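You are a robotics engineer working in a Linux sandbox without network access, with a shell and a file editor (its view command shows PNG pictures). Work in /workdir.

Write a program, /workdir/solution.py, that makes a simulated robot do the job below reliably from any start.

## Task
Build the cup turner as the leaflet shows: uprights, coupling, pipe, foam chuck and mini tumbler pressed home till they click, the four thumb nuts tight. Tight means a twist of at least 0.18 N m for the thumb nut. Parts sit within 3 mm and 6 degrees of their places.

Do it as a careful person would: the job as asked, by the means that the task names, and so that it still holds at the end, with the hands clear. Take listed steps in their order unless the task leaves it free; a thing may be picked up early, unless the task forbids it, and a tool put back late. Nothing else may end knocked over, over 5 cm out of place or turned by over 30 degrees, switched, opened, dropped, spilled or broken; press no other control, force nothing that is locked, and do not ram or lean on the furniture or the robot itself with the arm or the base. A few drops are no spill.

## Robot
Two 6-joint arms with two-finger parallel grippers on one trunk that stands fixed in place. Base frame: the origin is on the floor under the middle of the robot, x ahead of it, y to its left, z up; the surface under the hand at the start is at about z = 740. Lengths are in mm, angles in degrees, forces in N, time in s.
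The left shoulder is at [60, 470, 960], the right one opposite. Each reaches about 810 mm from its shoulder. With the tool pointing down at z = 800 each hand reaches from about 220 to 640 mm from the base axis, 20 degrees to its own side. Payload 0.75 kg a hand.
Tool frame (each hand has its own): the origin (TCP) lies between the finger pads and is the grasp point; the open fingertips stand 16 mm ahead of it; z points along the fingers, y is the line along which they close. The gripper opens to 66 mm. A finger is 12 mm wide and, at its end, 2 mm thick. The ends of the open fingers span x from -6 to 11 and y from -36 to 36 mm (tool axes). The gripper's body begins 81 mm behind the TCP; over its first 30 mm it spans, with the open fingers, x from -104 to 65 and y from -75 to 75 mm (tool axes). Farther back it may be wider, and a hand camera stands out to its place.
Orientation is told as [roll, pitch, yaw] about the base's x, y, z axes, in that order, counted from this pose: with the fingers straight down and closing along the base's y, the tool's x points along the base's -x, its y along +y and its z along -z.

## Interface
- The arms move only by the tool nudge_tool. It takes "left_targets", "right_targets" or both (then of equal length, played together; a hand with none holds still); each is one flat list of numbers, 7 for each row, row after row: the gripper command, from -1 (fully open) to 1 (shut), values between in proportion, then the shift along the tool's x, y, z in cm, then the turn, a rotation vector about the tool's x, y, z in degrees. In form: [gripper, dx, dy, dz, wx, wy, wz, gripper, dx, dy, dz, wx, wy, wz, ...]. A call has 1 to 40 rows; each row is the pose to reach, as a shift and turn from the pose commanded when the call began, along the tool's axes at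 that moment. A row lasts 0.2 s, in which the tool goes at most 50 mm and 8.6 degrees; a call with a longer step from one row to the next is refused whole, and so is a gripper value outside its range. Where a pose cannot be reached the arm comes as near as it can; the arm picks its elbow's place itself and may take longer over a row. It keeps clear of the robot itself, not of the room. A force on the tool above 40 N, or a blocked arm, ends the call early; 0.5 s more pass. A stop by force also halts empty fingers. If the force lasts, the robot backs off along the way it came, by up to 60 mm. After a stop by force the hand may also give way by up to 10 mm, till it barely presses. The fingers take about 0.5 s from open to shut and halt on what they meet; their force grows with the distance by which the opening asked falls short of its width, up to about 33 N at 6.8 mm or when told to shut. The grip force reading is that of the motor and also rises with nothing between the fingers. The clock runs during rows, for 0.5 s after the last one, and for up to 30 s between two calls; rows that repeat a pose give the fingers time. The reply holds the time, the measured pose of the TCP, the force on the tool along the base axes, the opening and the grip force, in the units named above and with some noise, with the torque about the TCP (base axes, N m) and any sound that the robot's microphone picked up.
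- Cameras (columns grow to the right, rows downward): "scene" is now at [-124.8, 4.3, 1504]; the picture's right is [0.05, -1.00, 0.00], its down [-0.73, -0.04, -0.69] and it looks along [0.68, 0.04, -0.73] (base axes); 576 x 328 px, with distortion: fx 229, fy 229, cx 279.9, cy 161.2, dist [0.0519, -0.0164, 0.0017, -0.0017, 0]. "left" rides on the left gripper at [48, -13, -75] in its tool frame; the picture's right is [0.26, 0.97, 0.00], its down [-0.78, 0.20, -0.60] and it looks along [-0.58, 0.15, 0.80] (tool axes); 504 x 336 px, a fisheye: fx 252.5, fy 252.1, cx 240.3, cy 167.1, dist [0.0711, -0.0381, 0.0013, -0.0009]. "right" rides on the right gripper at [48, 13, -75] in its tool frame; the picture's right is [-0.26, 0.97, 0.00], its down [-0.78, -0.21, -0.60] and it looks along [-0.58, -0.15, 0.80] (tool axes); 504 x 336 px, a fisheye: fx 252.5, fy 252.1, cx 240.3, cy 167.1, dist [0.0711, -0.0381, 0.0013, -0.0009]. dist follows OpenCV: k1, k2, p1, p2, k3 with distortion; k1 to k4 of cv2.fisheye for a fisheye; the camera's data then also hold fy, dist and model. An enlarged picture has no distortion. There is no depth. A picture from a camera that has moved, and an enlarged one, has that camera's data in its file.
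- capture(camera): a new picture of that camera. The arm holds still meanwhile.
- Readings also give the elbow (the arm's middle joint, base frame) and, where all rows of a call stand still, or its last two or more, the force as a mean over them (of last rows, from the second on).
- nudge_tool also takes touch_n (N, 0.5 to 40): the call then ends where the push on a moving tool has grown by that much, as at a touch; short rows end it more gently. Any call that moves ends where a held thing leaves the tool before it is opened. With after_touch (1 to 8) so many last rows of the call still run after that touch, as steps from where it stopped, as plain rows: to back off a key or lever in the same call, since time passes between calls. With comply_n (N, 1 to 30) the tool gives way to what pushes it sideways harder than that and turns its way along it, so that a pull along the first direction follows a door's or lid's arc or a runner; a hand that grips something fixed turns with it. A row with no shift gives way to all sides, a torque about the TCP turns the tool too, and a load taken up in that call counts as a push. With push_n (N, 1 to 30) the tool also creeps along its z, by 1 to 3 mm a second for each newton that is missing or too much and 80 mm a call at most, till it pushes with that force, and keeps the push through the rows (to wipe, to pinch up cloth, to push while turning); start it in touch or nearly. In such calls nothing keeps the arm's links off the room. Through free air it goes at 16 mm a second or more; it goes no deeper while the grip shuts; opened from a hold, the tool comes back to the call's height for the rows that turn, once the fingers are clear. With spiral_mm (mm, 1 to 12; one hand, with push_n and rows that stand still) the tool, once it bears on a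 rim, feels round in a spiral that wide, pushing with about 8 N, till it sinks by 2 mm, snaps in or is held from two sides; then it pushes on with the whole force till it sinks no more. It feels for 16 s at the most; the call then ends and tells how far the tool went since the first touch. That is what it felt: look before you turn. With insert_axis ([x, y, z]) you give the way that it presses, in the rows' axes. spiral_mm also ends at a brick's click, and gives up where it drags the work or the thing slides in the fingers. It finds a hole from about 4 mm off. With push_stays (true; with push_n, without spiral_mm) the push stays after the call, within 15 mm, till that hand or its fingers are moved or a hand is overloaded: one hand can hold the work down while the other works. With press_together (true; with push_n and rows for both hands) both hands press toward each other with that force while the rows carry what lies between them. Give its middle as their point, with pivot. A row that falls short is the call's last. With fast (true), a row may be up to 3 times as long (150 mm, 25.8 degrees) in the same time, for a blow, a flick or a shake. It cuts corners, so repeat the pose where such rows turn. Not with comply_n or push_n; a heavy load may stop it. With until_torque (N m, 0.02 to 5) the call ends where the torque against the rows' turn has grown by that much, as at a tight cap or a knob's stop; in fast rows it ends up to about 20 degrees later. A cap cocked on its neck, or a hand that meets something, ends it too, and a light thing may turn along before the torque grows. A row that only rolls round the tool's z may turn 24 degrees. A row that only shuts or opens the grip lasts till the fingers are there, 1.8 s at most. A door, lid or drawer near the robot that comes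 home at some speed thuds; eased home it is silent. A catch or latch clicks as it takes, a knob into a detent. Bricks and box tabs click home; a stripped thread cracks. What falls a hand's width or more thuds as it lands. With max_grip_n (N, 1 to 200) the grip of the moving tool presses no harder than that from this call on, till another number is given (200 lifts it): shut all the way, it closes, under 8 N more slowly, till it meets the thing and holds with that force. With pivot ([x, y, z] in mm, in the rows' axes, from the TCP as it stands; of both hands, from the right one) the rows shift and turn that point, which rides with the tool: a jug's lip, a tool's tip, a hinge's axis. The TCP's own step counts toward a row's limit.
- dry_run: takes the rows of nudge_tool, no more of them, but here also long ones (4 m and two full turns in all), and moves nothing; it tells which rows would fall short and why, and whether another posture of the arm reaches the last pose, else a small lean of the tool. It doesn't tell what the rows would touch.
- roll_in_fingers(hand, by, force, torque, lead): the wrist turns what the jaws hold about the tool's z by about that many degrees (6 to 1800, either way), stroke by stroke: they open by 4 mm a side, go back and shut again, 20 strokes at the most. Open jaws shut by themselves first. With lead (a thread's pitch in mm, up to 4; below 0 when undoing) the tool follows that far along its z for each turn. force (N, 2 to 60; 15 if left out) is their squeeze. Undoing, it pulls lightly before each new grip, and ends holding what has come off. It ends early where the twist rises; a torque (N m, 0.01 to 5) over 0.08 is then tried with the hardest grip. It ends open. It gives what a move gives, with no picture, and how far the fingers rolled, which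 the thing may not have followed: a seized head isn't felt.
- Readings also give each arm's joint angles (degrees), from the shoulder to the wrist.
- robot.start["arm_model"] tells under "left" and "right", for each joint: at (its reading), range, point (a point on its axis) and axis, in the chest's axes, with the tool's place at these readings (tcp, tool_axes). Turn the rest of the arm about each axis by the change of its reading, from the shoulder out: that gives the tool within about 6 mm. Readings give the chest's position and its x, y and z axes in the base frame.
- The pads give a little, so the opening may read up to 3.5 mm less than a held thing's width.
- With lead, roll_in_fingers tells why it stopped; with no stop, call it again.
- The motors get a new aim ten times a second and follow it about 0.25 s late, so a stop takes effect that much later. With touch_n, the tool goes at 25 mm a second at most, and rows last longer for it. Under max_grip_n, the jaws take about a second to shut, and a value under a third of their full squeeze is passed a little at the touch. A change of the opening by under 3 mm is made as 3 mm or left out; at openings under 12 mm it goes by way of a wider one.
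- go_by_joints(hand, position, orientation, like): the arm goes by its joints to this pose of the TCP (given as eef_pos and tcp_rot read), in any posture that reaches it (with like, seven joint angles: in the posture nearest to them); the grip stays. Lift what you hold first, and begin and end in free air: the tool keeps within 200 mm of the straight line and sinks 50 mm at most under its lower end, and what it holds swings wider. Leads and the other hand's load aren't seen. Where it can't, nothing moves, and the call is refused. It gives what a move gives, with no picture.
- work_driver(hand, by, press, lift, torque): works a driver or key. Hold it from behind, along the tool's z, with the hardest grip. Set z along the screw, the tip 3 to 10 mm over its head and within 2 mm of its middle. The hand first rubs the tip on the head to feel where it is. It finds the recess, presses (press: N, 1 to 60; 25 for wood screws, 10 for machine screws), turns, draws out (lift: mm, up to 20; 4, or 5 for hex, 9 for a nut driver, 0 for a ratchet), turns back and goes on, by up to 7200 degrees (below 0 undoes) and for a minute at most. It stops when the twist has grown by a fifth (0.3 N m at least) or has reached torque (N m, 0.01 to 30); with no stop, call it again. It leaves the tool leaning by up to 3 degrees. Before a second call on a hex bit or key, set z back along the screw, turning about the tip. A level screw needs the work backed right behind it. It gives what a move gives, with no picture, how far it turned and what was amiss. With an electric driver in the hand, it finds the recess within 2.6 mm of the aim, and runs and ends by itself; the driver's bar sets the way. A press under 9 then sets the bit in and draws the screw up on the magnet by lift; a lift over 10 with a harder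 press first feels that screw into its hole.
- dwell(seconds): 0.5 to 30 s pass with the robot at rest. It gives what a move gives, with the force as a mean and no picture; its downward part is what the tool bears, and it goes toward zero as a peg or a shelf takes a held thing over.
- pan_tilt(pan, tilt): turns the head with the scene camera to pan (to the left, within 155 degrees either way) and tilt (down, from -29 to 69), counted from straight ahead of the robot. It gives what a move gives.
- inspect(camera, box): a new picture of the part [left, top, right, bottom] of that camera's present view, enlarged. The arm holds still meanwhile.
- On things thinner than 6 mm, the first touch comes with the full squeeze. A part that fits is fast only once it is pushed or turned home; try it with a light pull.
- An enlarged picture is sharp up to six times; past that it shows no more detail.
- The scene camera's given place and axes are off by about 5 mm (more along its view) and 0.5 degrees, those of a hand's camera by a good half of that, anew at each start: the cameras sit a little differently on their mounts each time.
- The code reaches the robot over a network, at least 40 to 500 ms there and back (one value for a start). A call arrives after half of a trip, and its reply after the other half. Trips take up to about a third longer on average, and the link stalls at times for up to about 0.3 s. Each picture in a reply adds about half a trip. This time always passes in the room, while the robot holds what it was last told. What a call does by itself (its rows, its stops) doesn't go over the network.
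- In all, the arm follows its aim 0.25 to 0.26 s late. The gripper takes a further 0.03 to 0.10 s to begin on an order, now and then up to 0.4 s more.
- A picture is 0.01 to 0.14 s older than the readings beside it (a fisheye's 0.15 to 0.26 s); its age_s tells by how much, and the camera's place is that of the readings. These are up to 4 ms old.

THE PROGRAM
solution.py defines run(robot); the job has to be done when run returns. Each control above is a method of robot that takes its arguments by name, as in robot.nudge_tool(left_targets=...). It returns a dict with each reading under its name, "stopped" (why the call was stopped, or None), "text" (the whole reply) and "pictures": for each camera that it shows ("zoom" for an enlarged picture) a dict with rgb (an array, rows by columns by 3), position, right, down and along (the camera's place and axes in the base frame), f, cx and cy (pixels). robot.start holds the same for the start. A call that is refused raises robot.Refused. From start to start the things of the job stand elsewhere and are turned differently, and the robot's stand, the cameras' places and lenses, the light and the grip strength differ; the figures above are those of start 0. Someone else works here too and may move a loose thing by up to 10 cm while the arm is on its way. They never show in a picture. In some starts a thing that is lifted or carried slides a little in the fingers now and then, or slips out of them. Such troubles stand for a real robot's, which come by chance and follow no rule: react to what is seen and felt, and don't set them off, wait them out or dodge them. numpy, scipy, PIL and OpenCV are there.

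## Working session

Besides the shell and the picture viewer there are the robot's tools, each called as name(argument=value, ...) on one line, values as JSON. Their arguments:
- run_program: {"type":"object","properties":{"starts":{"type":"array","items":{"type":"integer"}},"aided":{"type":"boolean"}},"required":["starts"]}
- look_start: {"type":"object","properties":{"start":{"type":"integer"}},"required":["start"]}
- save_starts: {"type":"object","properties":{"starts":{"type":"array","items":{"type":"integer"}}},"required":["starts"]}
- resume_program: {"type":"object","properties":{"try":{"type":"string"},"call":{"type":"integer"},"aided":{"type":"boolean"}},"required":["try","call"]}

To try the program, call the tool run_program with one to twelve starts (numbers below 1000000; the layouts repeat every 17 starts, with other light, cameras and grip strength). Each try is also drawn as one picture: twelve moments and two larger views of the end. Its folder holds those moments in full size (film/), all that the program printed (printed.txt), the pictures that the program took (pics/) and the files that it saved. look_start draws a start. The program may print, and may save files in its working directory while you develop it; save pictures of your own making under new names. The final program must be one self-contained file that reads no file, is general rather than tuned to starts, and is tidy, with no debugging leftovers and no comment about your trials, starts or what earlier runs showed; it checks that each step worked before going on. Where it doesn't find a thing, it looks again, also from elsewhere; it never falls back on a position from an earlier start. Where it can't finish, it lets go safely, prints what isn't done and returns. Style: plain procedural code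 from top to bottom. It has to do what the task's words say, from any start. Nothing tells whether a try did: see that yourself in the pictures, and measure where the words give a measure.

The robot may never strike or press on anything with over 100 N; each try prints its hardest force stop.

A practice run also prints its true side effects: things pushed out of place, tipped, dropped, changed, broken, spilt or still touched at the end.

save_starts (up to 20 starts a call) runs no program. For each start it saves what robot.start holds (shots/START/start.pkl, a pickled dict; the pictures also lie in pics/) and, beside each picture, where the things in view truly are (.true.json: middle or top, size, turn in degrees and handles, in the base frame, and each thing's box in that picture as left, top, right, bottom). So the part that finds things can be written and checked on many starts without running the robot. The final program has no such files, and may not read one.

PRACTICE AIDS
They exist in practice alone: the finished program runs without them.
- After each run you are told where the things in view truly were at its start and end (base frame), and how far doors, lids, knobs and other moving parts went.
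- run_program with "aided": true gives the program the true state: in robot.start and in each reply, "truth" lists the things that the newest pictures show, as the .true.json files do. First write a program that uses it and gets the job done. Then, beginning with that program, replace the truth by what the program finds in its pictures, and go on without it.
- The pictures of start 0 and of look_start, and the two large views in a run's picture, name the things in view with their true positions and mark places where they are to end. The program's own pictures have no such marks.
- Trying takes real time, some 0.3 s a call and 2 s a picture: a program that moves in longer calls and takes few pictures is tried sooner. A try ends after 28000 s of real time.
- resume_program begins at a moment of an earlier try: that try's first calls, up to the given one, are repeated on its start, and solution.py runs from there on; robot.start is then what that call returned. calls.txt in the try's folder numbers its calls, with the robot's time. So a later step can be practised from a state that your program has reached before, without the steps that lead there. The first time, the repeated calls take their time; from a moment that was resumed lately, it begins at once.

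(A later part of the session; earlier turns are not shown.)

```bash
cd /workdir; ls; wc -l src/*.py; cat build.sh tools/mk.sh; cat dev.py; cp tools/ed.py /tmp/ed.py; cat /tmp/ed.py
```

```text
__pycache__
build.sh
core.py
core0.py
dev.py
lib0.py
pics
runs
shots
solution.py
src
start0
tools
   112 src/a_head.py
   153 src/b_solids.py
   122 src/c_parts.py
   140 src/d_vision.py
   218 src/e_arms.py
   146 src/f_paths.py
   254 src/g_look.py
   165 src/h_survey.py
   190 src/i_grips.py
   184 src/j_handle.py
   117 src/k_base.py
   253 src/l_fit.py
   106 src/m_run.py
  2160 total
#!/bin/sh
cd /workdir; cat src/[a-z]_*.py > core.py
#!/bin/sh
# mk.sh 'args of drive' : writes a dev solution.py
cd /workdir; ./build.sh; cat > solution.py <<F
import sys; sys.path.insert(0,'/workdir'); import dev
def run(robot):
    S=dev.load(); dev.watch(S); dev.trace(S); dev.drive(S,dev.Spy(robot),$1)
F
"""development helpers: logging of pictures and fits"""
import os; os.environ['OMP_NUM_THREADS']=os.environ['OPENBLAS_NUM_THREADS']='1'
import sys,time,pickle,importlib.util,shutil; sys.path[:0]=['/workdir/tools']
import numpy as np,cv2,viz
cv2.setNumThreads(1); np.set_printoptions(suppress=True,linewidth=170,precision=1)
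def load():
    shutil.copy('/workdir/core.py','core_used.py')
    sp=importlib.util.spec_from_file_location('core','core_used.py'); S=importlib.util.module_from_spec(sp); sp.loader.exec_module(S); return S
LOG=open('log.txt','w',buffering=1) if '/runs/' in os.getcwd() and not os.path.exists('log.txt') else sys.stdout; T0=time.time(); st=dict(calls=0,t=0,n=0,truth={},last=None)
def log(*a): print(f"[{st['calls']} {st['t']:.0f}s]",*a,file=LOG)
class Spy:
    def __init__(s,r): s.r=r; s.start=r.start; s.Refused=r.Refused
    def __getattr__(s,n):
        def f(**k):
            t=time.time(); r=getattr(s.r,n)(**k); st['real_'+n]=st.get('real_'+n,0)+time.time()-t; st['n_'+n]=st.get('n_'+n,0)+1; st['calls']+=1; st['t']=r.get('t',st['t']) or st['t']
            if 'truth' in r and n in('capture','inspect'): st['truth']=r['truth']
            if n not in('capture','inspect'):
                st['last']=r
                extra=[l for l in r['text'].split('\n') if l and not l.startswith(('t:','left_','right_','chest','head','left joints allow','right joints allow','stops so far'))]
                if extra or r['stopped']: log('  >>',n,r['stopped'],extra)
            return r
        return f
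def show(S,view,items,label):
    st['n']+=1; os.makedirs('ov',exist_ok=True)
    cv2.imwrite(f"ov/{st['n']:03d}.jpg",viz.overlay(S,view,items,1,f"{st['n']} {label}"),[1,92])
def name(S,m): return next((k for k,v in S.MODELS.items() if v is m),'group')
def pack(S,m):
    if m is S.PALM: return 'PALM'
    if 'members' in m: return [(pack(S,c),T) for c,T in m['members']]
    return next(([k] for k,v in S.MODELS.items() if v is m),None) and name(S,m) or [f is m for f in S.FINGERS].index(True)
def unpack(S,p): return S.PALM if p=='PALM' else S.group([(unpack(S,c),T) for c,T in p]) if isinstance(p,list) else S.MODELS[p] if isinstance(p,str) else S.FINGERS[p]
def truth_of(kind):
    key={'washer':'thick washer','motor':'gear motor','coupling':'brass coupling','pipe':'turner pipe','base':'turner base','group':'turner base','tumbler':'mini tumbler'}.get(kind,kind)
    return [(t['centre'],t.get('yaw'),t.get('tilt')) for t in st['truth'] or [] if t['name']==key]
def watch(S,keep=True):
    fn,se=S.fit_near,S.search
    def dump(view,**k):
        if keep: pickle.dump(dict(pic=dict(rgb=view['raw'],f=view['f'],cx=view['centre'][0],cy=view['centre'][1]),camera=view['camera'],name=view['name'],tools={h:(S.tool_pose(h),S.arms[h]['opening']) for h in S.HANDS},**k),open(f"ov/{st['n']:03d}.pkl",'wb'))
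    pr=S.prepare; S.prepare=lambda p,c:dict(pr(p,c),raw=p['rgb'])
    def fit_near(views,m,T,d):
        t0=time.process_time(); f=fn(views,m,T,d); e=S.step_between(T,f['pose'],m['middle']); nm=name(S,m)
        if nm=='group': nm=name(S,m['members'][0][0]).replace('group','fingers')+'+'
        tr=truth_of(nm); mid=S.apply(f['pose'],m['middle'])
        extra=('TRUE',min(tr,key=lambda t:S.norm(mid-t[0])),mid) if tr and 'members' not in m else ()
        for view in views:
            l=f"{nm} {view['name']} sc {f['score']:.2f} su {f['surprise']:.0f}"
            show(S,view,[(m,f['pose'])],l+f"\n{e}"); dump(view,model=pack(S,m),T=T,doubt=d,fit=f,covers=[(pack(S,c),P,fr) for c,P,fr in view['covers']])
        log(f"  #{st['n']}",nm,'+'.join(v['name'] for v in views),f"sc {f['score']:.2f} su {f['surprise']:.0f}",e,*extra,'%.1fs'%(time.process_time()-t0)); return f
    def search(view,th,spot,reach,*fits):
        t=time.process_time(); f=se(view,th,spot,reach,*fits); m=S.model_of(th); l=f"search {th['kind']} {view['name']} sc {f['score']:.2f} su {f['surprise']:.0f} ov {f.get('overlap',0):.2f}"
        show(S,view,[(m,f['pose'])] if 'pose' in f else [],l); log(f"  #{st['n']}",l,*( (S.apply(f['pose'],m['middle']),'up',f['pose'][2,:3].round(2).tolist()) if 'pose' in f else ()),'%.1fs'%(time.process_time()-t))
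        dump(view,kind=th['kind'],index=[t is th for t in S.world['things']].index(True),spot=spot,reach=reach,fit=f,world={k:v for k,v in S.world.items() if k not in('robot','lenses')},arms=S.arms); return f
    S.fit_near,S.search=fit_near,search
def replay(S,fn):
    d=pickle.load(open(fn,'rb')); d['view']=dict(S.prepare(d['pic'],d['camera']),name=d['name'])
    if 'model' in d: d['model']=unpack(S,d['model']); d['view']['covers']=[(unpack(S,c),P,fr) for c,P,fr in d['covers']]
    return d
def save(S,tag):
    w={k:v for k,v in S.world.items() if k!='robot'}; pickle.dump((w,S.arms,st['calls']),open(f'state_{tag}.pkl','wb')); log('SAVED',tag,'real %.0f cpu %.0f'%(time.time()-T0,time.process_time()),{k:round(v) for k,v in st.items() if k[:5]=='real_' or k[:2]=='n_'})
def restore(S,robot,fn):
    w,a,st['calls']=pickle.load(open(fn,'rb')); S.world.update(w,robot=robot); S.arms.update(a)
def use(S,g): g.update({k:v for k,v in vars(S).items() if not k.startswith('__')})
def note(S,h,tag,*a):
    A=S.arms[h]; r=st['last']; log(tag,'tcp',S.tool_pose(h)[:3,3],'F',A['force'],'M',np.round(r[h+'_wrist_torque'],2).tolist(),'w',A['opening'],'g',A['squeeze'],*a)
def trace(S):
    pl,se,tr=S.plan,S.settle,S.travel
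    def plan(th,seat):
        t=time.process_time(); r=pl(th,seat); h,g,p,T=r
        log('PLAN',th['kind'],h,'w',g['width'],'firm' if g['firm'] else '','seat' if p is seat else 'air' if 'divide' in p else 'stop' if 'cost' in p else 'here','tcp',T[:3,3],'z',T[:3,2].round(2).tolist(),'x',T[:3,0].round(2).tolist(),'%.1fs'%(time.process_time()-t)); return r
    def settle(h,T,p,*a):
        n=st['calls']; se(h,T,p,*a); log('  settle',st['calls']-n,S.step_between(T,S.tool_pose(h),p))
    S.plan,S.settle=plan,settle
    def wrap(n,after):
        f=getattr(S,n)
        def g(*a,**k):
            r=f(*a,**k); after(r,*a); return r
        setattr(S,n,g)
    wrap('set_opening',lambda r,h,w:w==0 and note(S,h,'  shut'))
    wrap('work_in',lambda r,h,*a:note(S,h,'  work_in left %.1f'%r))
    def pushed(r,h,path,lead,force,hp):
        log('  push n%d f%.0f'%(len(path),S.norm(force)),'miss',S.step_between(S.arm_poses(h,path[-1])[0],S.tool_pose(h),lead),'tcp',S.tool_pose(h)[:3,3],'F',S.arms[h]['force'],*(('help',S.tool_pose(hp)[:3,3],S.arms[hp]['force']) if hp else ()))
    wrap('push_through',pushed)
    wrap('roll',lambda r,h,by,w,*a:w==0 and log('  roll %.0f'%by,r,'j5 %.1f dq %.1f twist %.2f w %.1f'%(S.arms[h]['read'][5],(S.arms[h]['read']-S.arms[h]['aim'])[5],S.arms[h]['twist'],S.arms[h]['opening']),S.tool_pose(h)[:3,3]))
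    wrap('hold_down',lambda r,h,*a:note(S,h,'  hold_down'))
    wrap('look_in_seat',lambda r,th,seat:log('  look_in_seat',r['sits'],'%.2f'%r['score'],S.to_vector(S.inverse(S.seated(th,seat))@r['pose'])))
    wrap('press_home',lambda r,seat:log('  press_home',seat['kind'],'owed',S.clicks_owed()))
    wrap('set_aside',lambda r,p:log('  set_aside',p['kind'],S.middle_of(p)))
    wrap('calibrate',lambda r:log('calibrated',{h:S.arms[h]['offsets'].round(1).tolist() for h in S.HANDS},'table %.1f front %.0f'%(S.world['table'],S.world['front'])))
    wrap('survey_parts',lambda r:log('surveyed',*['\n     %s %s up %s%s'%(t['kind'],S.middle_of(t).round(),t['pose'][2,:3].round(1),' LOST'*bool(t['lost'])) for t in S.world['things'] if t['pose'] is not None]))
    S.print=lambda *a:(log('PRINT',*a),print(f"[{st['calls']} {st['t']:.0f}s]",*a))
    wrap('station',lambda r,*a:log('station',r[:3,3],'base',S.the('base')['pose'][:3,3],round(S.heading(S.the('base')['pose']))))

def drive(S,robot,first=0,last=20,skip=True,state=None):
    """the program's run(), with saved states; a seat that fails is skipped"""
    import traceback
    try:
        if state: restore(S,robot,state); relink(S)
        else: S.wake(robot); S.persist(S.survey,tries=2); save(S,0)
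        for k in range(first,last):
            log('=== SEAT',k,S.SEATS[k]['kind'])
            try: S.persist(S.next_step,S.SEATS[k:],tries=5)
            except S.Setback as e:
                S.print('FAILED seat',k,S.SEATS[k]['kind'],e)
                if not skip or k in (3,4,5,11,12): break
                for step in (S.draw_back,S.put_away):
                    for h in S.HANDS: step(h)
            save(S,k+1)
        for step in (S.draw_back,S.put_away,S.park):
            for h in S.HANDS: step(h)
    except Exception: S.print(traceback.format_exc())
    print('END',st['calls'],st['t'],'owed',S.clicks_owed(),'real %.0f cpu %.0f'%(time.time()-T0,time.process_time()))
def relink(S):
    for t in S.world['things']:
        if 'seat' in t: t['seat']=next(s for s in S.SEATS if s['kind']==t['seat']['kind'] and np.allclose(s['place'],t['seat']['place'],atol=3))
def sub(fn,a,b):
    fn='/workdir/'+fn; s=open(fn).read(); assert s.count(a)==1,(fn,a,s.count(a)); open(fn,'w').write(s.replace(a,b))
def cut(fn,a,b,new):
    """replace from marker a up to (not including) marker b (None = end)"""
    fn='/workdir/'+fn; s=open(fn).read(); i=s.index(a); j=len(s) if b is None else s.index(b,i+1); open(fn,'w').write(s[:i]+new+s[j:])
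```

```bash
cd /workdir; cat src/a_head.py src/b_solids.py src/c_parts.py
```

```text
"""Builds the cup turner in the order of its leaflet.

Lengths are in mm and angles in degrees. A pose is a 4 x 4 matrix; most helpers also take stacks of poses.
Every part has a solid model, whose edges are fitted to enlarged pictures to tell where the part is.
"""
import contextlib
import itertools

import cv2
import numpy as np
from scipy.spatial import ConvexHull
from scipy.spatial.transform import Rotation

X, Y, Z = np.eye(3)
HANDS = ("left", "right")

world = {}      # the robot, the table, the cameras' data and the list of things
arms = {}       # for each hand: its calibration, its last command and reading, and what it holds


class Setback(Exception):
    """A step did not go as planned."""


class OutOfReach(Setback):
    """No hand can do what is needed from where things stand."""


class Lost(Setback):
    """A thing is not where it was thought to be; raising this marks it as lost."""

    def __init__(self, message, thing):
        super().__init__(message)
        thing["lost"] = True


# ---------------------------------------------------------------- poses

def norm(v):
    return np.linalg.norm(v, axis=-1)


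def unit(v):
    return v / (norm(v)[..., None] + 1e-12)


def pose(rotation=np.eye(3), position=(0, 0, 0)):
    T = np.zeros(np.broadcast_shapes(np.shape(rotation)[:-2], np.shape(position)[:-1]) + (4, 4))
    T[..., :3, :3], T[..., :3, 3], T[..., 3, 3] = rotation, position, 1
    return T


def shift(*offset):
    return pose(position=offset[0] if len(offset) == 1 else offset)


def spin(axis, degrees):
    """The rotation matrices for one angle or many."""
    return Rotation.from_rotvec(np.multiply.outer(degrees, unit(np.asarray(axis, float))), degrees=True).as_matrix()


def turn(axis, degrees, centre=(0, 0, 0)):
    R = spin(axis, degrees)
    return pose(R, centre - R @ centre)


def inverse(T):
    return np.linalg.inv(T)


def apply(T, points):
    points = np.asarray(points, float)
    if points.ndim == 1:
        return T[..., :3, :3] @ points + T[..., :3, 3]
    return points @ np.swapaxes(T[..., :3, :3], -1, -2) + T[..., None, :3, 3]


def from_vector(v):
    """The pose of a shift v[:3] and a rotation vector v[3:]."""
    return pose(Rotation.from_rotvec(v[..., 3:], degrees=True).as_matrix(), v[..., :3])


def to_vector(T):
    return np.concatenate([T[..., :3, 3], Rotation.from_matrix(T[..., :3, :3]).as_rotvec(degrees=True)], -1)


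def moved(T, pivot, step):
    """Pose T after a shift step[:3] and a turn step[3:] about the pivot."""
    return shift(pivot) @ from_vector(step) @ shift(-pivot) @ T


def step_between(A, B, point):
    """The step that takes pose A to pose B, counted at a point of the moving frame."""
    return np.r_[apply(B, point) - apply(A, point), to_vector(B @ inverse(A))[3:]]


def angle_between(a, b):
    return np.degrees(np.arccos(np.clip((unit(a) * unit(b)).sum(-1), -1, 1)))


def aligning(a, b, centre=(0, 0, 0)):
    """The shortest turn about centre that takes direction a to direction b."""
    axis = np.cross(a, b)
    return turn(axis if norm(axis) > 1e-6 else np.cross(a, Y if abs(a[1]) < 0.9 else X), angle_between(a, b), centre)


def heading(T):
    return np.degrees(np.arctan2(T[..., 1, 0], T[..., 0, 0]))


def wrapped(degrees):
    return (degrees + 180) % 360 - 180

# ---------------------------------------------------------------- solid models

CELL = 0.2
AXES = {"x": [1, 2, 0], "y": [2, 0, 1], "z": [0, 1, 2]}


def distance_field(outline):
    corner = outline.min(0) - 10
    size = np.ceil((outline.max(0) + 10 - corner) / CELL).astype(int)
    inside = np.zeros(size[::-1], np.uint8)
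    cv2.fillPoly(inside, [np.round((outline - corner) / CELL * 16).astype(np.int32)], 1, shift=4)
    field = cv2.distanceTransform(1 - inside, cv2.DIST_L2, 5) - cv2.distanceTransform(inside, cv2.DIST_L2, 5)
    return corner, (field + inside) * CELL


def prism(axis, outline, low, high, cut=False):
    """An outline drawn across an axis (y-z for x, z-x for y, x-y for z), reaching from low to high along it."""
    outline = np.array(outline, float)
    rings = np.stack([np.c_[outline, np.full(len(outline), float(h))] for h in (low, high)])
    return dict(order=AXES[axis], centre=None, span=(low, high), field=distance_field(outline), rings=rings, cut=cut)


def lathe(axis, profile, centre=(0, 0)):
    """A body of revolution; its profile lists (place along the axis, radius)."""
    profile = np.array(profile, float)
    rings = np.stack([np.c_[arc(centre, r, 0, 352.5, 48), np.full(48, h)] for h, r in profile])
    outline = np.r_[profile, profile[::-1] * [1, -1]]
    return dict(order=AXES[axis], centre=np.array(centre, float), field=distance_field(outline), rings=rings, cut=False)


def wedge(near, far):
    """A convex body between two matching rings of corners."""
    rings = np.array([near, far], float)
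    return dict(order=AXES["z"], planes=ConvexHull(rings.reshape(-1, 3)).equations, rings=rings, cut=False)


def box(x, y, z, cut=False):
    return prism("z", [(x[0], y[0]), (x[1], y[0]), (x[1], y[1]), (x[0], y[1])], *z, cut)


def rod(axis, radius, low, high, centre=(0, 0), cut=False):
    return prism(axis, arc(centre, radius, 0, 352.5, 48), low, high, cut)


def arc(centre, radius, first, last, count=17):
    a = np.radians(np.linspace(first, last, count))
    return np.c_[np.cos(a), np.sin(a)] * radius + centre


def rounded(half_x, half_y, radius):
    signs = [(1, 1), (-1, 1), (-1, -1), (1, -1)]
    return np.vstack([arc(np.multiply(s, (half_x - radius, half_y - radius)), radius, 90 * k, 90 * k + 90, 7)
                      for k, s in enumerate(signs)])


def piece_distance(piece, points):
    if "planes" in piece:
        return (points @ piece["planes"][:, :3].T + piece["planes"][:, 3]).max(-1)
    a, b, c = (points[..., k] for k in piece["order"])
    if piece["centre"] is not None:
        a, b = c, np.hypot(a - piece["centre"][0], b - piece["centre"][1])
    corner, field = piece["field"]
    a, b = (a - corner[0]) / CELL, (b - corner[1]) / CELL
    i, j = np.clip(a, 0, field.shape[1] - 1), np.clip(b, 0, field.shape[0] - 1)
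    d = field[(j + 0.5).astype(int), (i + 0.5).astype(int)] + CELL * np.hypot(a - i, b - j)
    if piece["centre"] is not None:
        return d
    beyond = np.maximum(piece["span"][0] - c, c - piece["span"][1])
    return np.where(np.minimum(d, beyond) > 0, np.hypot(d, beyond), np.maximum(d, beyond))


def distance(model, points):
    """Signed distance of points, given in the model's frame, from its surface."""
    total = np.full(points.shape[:-1], 1e3)
    for piece in model["pieces"]:
        d = piece_distance(piece, points)
        total = np.maximum(total, -d) if piece["cut"] else np.minimum(total, d)
    return total


def piece_edges(piece, step):
    """Points along the edges of a piece's mesh: place, direction and the normals of the two faces that meet there."""
    ring = piece["rings"][..., np.argsort(piece["order"])]
    onward = np.roll(ring, -1, 1)
    faces = unit(np.cross(onward[1:] - ring[:-1], ring[1:] - onward[:-1]))
    cap = unit(np.cross(ring[0], onward[0]).sum(0)) * np.ones_like(ring[:1])
    capped = np.r_[cap, -faces, -cap]
    lines = [(ring, onward, capped[:-1], capped[1:]), (ring[:-1], ring[1:], faces, np.roll(faces, 1, 1))]
    first, last, left, right = (np.concatenate([line[k].reshape(-1, 3) for line in lines]) for k in range(4))
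    length = norm(last - first)
    ends = np.cumsum(length)
    places = np.arange(step / 2, ends[-1], step)
    k = np.searchsorted(ends, places)
    points = last[k] + (first - last)[k] * ((ends[k] - places) / length[k])[:, None]
    return points, unit(last - first)[k], left[k], right[k]


def with_bounds(model, points):
    low, high = points.min(0), points.max(0)
    return dict(model, low=low, high=high, middle=(low + high) / 2, radius=norm(high - low) / 2,
                corners=np.array(list(itertools.product(*zip(low, high)))))


def solid(pieces, step=1.0, shown=lambda points: True):
    """A model made of pieces that are added or cut away in turn; shown picks the edges that pictures show well."""
    for piece in pieces:
        if piece["cut"]:
            beyond = (piece["rings"] + [[-0.5 * Z], [0.5 * Z]])[..., np.argsort(piece["order"])]
            mouths = np.median(distance(dict(pieces=pieces[:1]), beyond), 1) > 0
            piece["span"] = piece["span"] + mouths * np.array([-30, 30])
    edges = [piece_edges(piece, step) for piece in pieces]
    points, along, left, right = (np.concatenate(column) for column in zip(*edges))
    circle = arc((0, 0), 0.7, 11.25, 348.75, 16)
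    around = points[:, None] + circle[:, :1] * left[:, None] + circle[:, 1:] * np.cross(along, left)[:, None]
    filled = (distance(dict(pieces=pieces), around) < 0).mean(1)
    sharp = (left * right).sum(1) < 0.85
    square = (left * right).sum(1) < 0.3
    cut = np.concatenate([np.full(len(e[0]), piece["cut"]) for e, piece in zip(edges, pieces)])
    real = (filled > 0.05) & (filled < 0.95) & ~(square & (np.abs(filled - 0.5) < 0.1)) & (sharp | ~cut)
    k = real & shown(points)
    return with_bounds(dict(pieces=pieces, points=points[k], along=along[k], left=left[k], right=right[k], sharp=sharp[k],
                            length=np.full(k.sum(), step), hull=points[real][ConvexHull(points[real]).vertices]), points[real])


def group(members):
    """One model for several (model, pose) that move together."""
    model = dict(members=members)
    for key in ("points", "hull"):
        model[key] = np.concatenate([apply(T, m[key]) for m, T in members])
    for key in ("along", "left", "right"):
        model[key] = np.concatenate([m[key] @ T[:3, :3].T for m, T in members])
    for key in ("sharp", "length"):
        model[key] = np.concatenate([m[key] for m, _ in members])
    return with_bounds(model, model["hull"])


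def hidden_by(model, place, points, eye, fringe=-0.3):
    """Which points a model at a place hides from the eye; a fringe widens it."""
    if "members" in model:
        return np.any([hidden_by(m, place @ T, points, eye, fringe) for m, T in model["members"]], 0)
    points, eye = apply(inverse(place), points), apply(inverse(place), eye)
    way = eye - points
    way[np.abs(way) < 1e-6] = 1e-6
    a, b = (model["low"] - 1 - points) / way, (model["high"] + 1 - points) / way
    enter = np.maximum(np.minimum(a, b).max(1), 0.8 / norm(way))
    leave = np.minimum(np.maximum(a, b).min(1), 1)
    hidden = leave > enter
    if hidden.any():
        shares = enter[hidden, None] + (leave - enter)[hidden, None] * np.linspace(0, 1, 30) ** 1.5
        samples = points[hidden, None] + shares[..., None] * way[hidden, None]
        hidden[hidden] = distance(model, samples).min(1) < fringe
    return hidden


# ---------------------------------------------------------------- the parts

BASE_TOP, AXIS_HEIGHT, TENON, STUD_Y = 22.0, 79.7, 16.0, 40.0
MOTOR_X, PIPE_X, PAN_X, PEG_X, PEG_Y = -125.0, -8.0, 85.0, -65.5, 48.0
SIDES = (1, -1)


def off_the_ground(points):
    return points[:, 2] > 0.5


def base_model():
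    pieces = [box((-160, 160), (-65, 65), (0, BASE_TOP))]
    pieces += [box((x - half, x + half), (-30.35, 30.35), (0, BASE_TOP), True) for x, half in ((MOTOR_X, 16.4), (PIPE_X, 10.4))]
    for s in SIDES:
        pieces += [rod("z", 4.4, 0, BASE_TOP, (PEG_X, s * PEG_Y), True),
                   box(sorted((PAN_X + s * 56.8, PAN_X + s * 61.8)), (-21.6, 21.6), (BASE_TOP, 26)),
                   box((PAN_X - 39.6, PAN_X + 39.6), sorted((s * 30, s * 35)), (BASE_TOP, 26))]
    return solid(pieces, 1.5, off_the_ground)


def upright_model(layers, height):
    """An upright of layers (from x, to x, the groove's radius), with two studs."""
    side = np.array([(28, -TENON), (30, 2 - TENON), (30, 0), (50, 0), (50, AXIS_HEIGHT)])
    pieces = [prism("x", np.r_[side, arc((0, AXIS_HEIGHT), groove, 0, -180), side[::-1] * [-1, 1]], low, high) for low, high, groove in layers]
    top = height - TENON
    return solid(pieces + [lathe("z", [(AXIS_HEIGHT, 3), (top - 1, 3), (top, 2.2)], (0, s * STUD_Y)) for s in SIDES])


def clamp_model(half, height, groove):
    outline = np.r_[[(50, 0), (50, height), (-50, height), (-50, 0)], arc((0, 0), groove, 180, 0)]
    return solid([prism("x", outline, -half, half)] + [rod("z", 3.75, 0, height, (0, s * STUD_Y), True) for s in SIDES])


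def nut_model():
    star = arc((0, 0), 1, 0, 355, 72) * (14.25 + 1.25 * np.cos(np.radians(30 * np.arange(72))))[:, None]
    return solid([prism("z", star, 7.6, 16), rod("z", 8, 0, 7.6), rod("z", 3.15, 0, 16, cut=True)], 0.5)


def round_model(profile, bore=None, step=1.0):
    """A part that is round about z; a bore (radius, depth) opens at z = 0."""
    return solid([lathe("z", profile)] + ([rod("z", bore[0], 0, bore[1], cut=True)] if bore else []), step)


def tray_model(holders):
    pieces = [prism("z", rounded(115, 150, 2), 0, 9)]
    pieces += [box((x - a, x + a), (y - b, y + b), (9, height)) for x, y, a, b, height in holders]
    return solid(pieces, 3, lambda points: (points[:, 2] > 8) & (np.abs(points[:, :2] / [113, 148]).max(1) > 1))


MODELS = {
    "leaflet": solid([prism("y", [(0, 0), (262, 152), (0, 250)], -212, 212)], 4, lambda points: points[:, 0] < 0.6 * points[:, 2] + 2),
    "base": base_model(),
    "cord peg": round_model([(0, 3), (1, 4), (69, 4), (70, 3)]),
    "drip pan": solid([prism("z", rounded(55, 28, 5), 0, 18), prism("z", rounded(53, 26, 3), 2, 18, True)]),
    "motor upright": upright_model([(-16, -11.7, 14.1), (-11.7, 11.7, 25.7), (11.7, 16, 14.1)], 149),
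    "pipe upright": upright_model([(-10, 10, 11.2)], 135),
    "motor": round_model([(0, 23.4), (1.6, 25), (20.4, 25), (22, 23.4), (22, 4.9), (29, 4.9), (29, 3.45), (41, 3.45), (42, 2.5)]),
    "motor clamp": clamp_model(16, 36, 25.5),
    "pipe clamp": clamp_model(10, 22, 11.2),
    "washer": round_model([(0, 8.2), (3, 8.2)], (3.85, 3), 0.4),
    "thumb nut": nut_model(),
    "coupling": round_model([(0, 9), (20, 9), (20, 7.5), (29, 7.5), (32, 5.9)], (4.2, 14), 0.5),
    "pipe": round_model([(0, 13.3), (19.5, 13.3), (19.5, 10.7), (183, 10.7), (185, 9.2)], (8, 185), 1.5),
    "foam chuck": round_model([(0, 22), (38, 22), (44, 18.6)], (11.5, 30)),
    "tumbler": round_model([(0, 27), (79, 27), (82, 24)], (24, 77)),
    "left tray": tray_model([(x, 89, 3, 30, 23) for x in (-100, -60, -22, 6)] + [(69, 89, 10, 30, 25), (63, -31, 8.5, 14, 27)]),
    "right tray": tray_model([(74, -50, 34, 13, 21)] + [(x, -120, 6, 6, 14) for x in (-81, -27, 27, 81)]
                             + [(x, 38, 3, 28, 26) for x in (-86, -62, 18, 77)] + [(x, 116, 3, 15, 27) for x in (-65, 63)]),
}

# How many turns about its z leave a part as it was.
ROUND = 24
SYMMETRY = {"left tray": 2, "right tray": 2, "drip pan": 2, "motor upright": 2, "pipe upright": 2, "motor clamp": 2, "pipe clamp": 2,
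            "thumb nut": 6, **dict.fromkeys(("cord peg", "motor", "washer", "coupling", "pipe", "foam chuck", "tumbler"), ROUND)}

# The ways a part can lie: which of its directions is up.
UPRIGHT, INVERTED, ON_FACE, ON_EDGE = (0, 0, 1), (0, 0, -1), (1, 0, 0), (0, 1, 0)
RESTS = {
    **dict.fromkeys(("leaflet", "base", "left tray", "right tray", "washer"), [UPRIGHT]),
    **dict.fromkeys(("motor upright", "pipe upright"), [UPRIGHT, ON_FACE, ON_EDGE]),
    **dict.fromkeys(("motor clamp", "pipe clamp"), [UPRIGHT, INVERTED, ON_FACE, ON_EDGE]),
    **dict.fromkeys(("coupling", "foam chuck", "tumbler"), [ON_FACE, UPRIGHT, INVERTED]),
    "drip pan": [UPRIGHT, INVERTED, ON_EDGE, ON_FACE], "cord peg": [ON_FACE, UPRIGHT], "pipe": [(1, 0, 0.015)],
    "motor": [ON_FACE, UPRIGHT, (0.69, 0, -0.72)], "thumb nut": [UPRIGHT, INVERTED, ON_EDGE, (0, 0.81, 0.59)],
}

LYING = turn(Y, 90)

# Where the parts are kept, in their tray's frame.
TRAYS = {
    "left tray": [("motor upright", shift(-80, 89, 9 + TENON)), ("pipe upright", shift(-8, 89, 9 + TENON)),
                  ("motor", shift(48, 89, 37) @ LYING), ("coupling", shift(53, -31, 30) @ LYING),
                  ("motor clamp", shift(-80, -31, 9)), ("pipe clamp", shift(-8, -31, 9))]
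                 + [("washer", shift(x, -123, 19)) for x in (-81, -27, 27, 81)],
    "right tray": [("drip pan", shift(-50, -50, 9)), ("foam chuck", shift(-95, 38, 35) @ LYING),
                   ("tumbler", shift(5, 38, 40) @ LYING), ("pipe", shift(-96, 116, 32) @ LYING)]
                  + [("cord peg", shift(x, -50, 11)) for x in (56, 92)]
                  + [("thumb nut", shift(x, -120, 14) @ turn(Z, 90)) for x in (-81, -27, 27, 81)],
}

FINGER_X, FINGER_TIP = 3.0, 16.0
TIP = np.array([FINGER_X, 0, FINGER_TIP])


def finger_section(side, back):
    """The corners of a shut finger's cross-section, some way back from its tip."""
    inner, outer = (4.73 + 0.36 * back, 0.1 + 0.099 * back), (4.73 + 0.208 * back, 2.5 + 0.421 * back)
    corners = [(FINGER_X + s * half, side * y, FINGER_TIP - back) for s, (half, y) in ((-1, inner), (1, inner), (1, outer), (-1, outer))]
    return corners[::-side]


FINGERS = [solid([wedge(finger_section(s, 0), finger_section(s, 60)), box((-25, 31), sorted((6 * s, 32 * s)), (-75, -42))],
                 0.5, lambda points: points[:, 2] > -25) for s in SIDES]
PALM = solid([box((-22, 22), (-75, 75), (-97, -72)), box((-112, 15), (-28, 28), (-135, -85)), box((38, 58), (-23, 23), (-90, -70)),
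              box((-38, 38), (-38, 38), (-230, -97))], 8)


def fingers(opening):
    return group([(model, shift(0, s * opening / 2, 0)) for model, s in zip(FINGERS, SIDES)])
```

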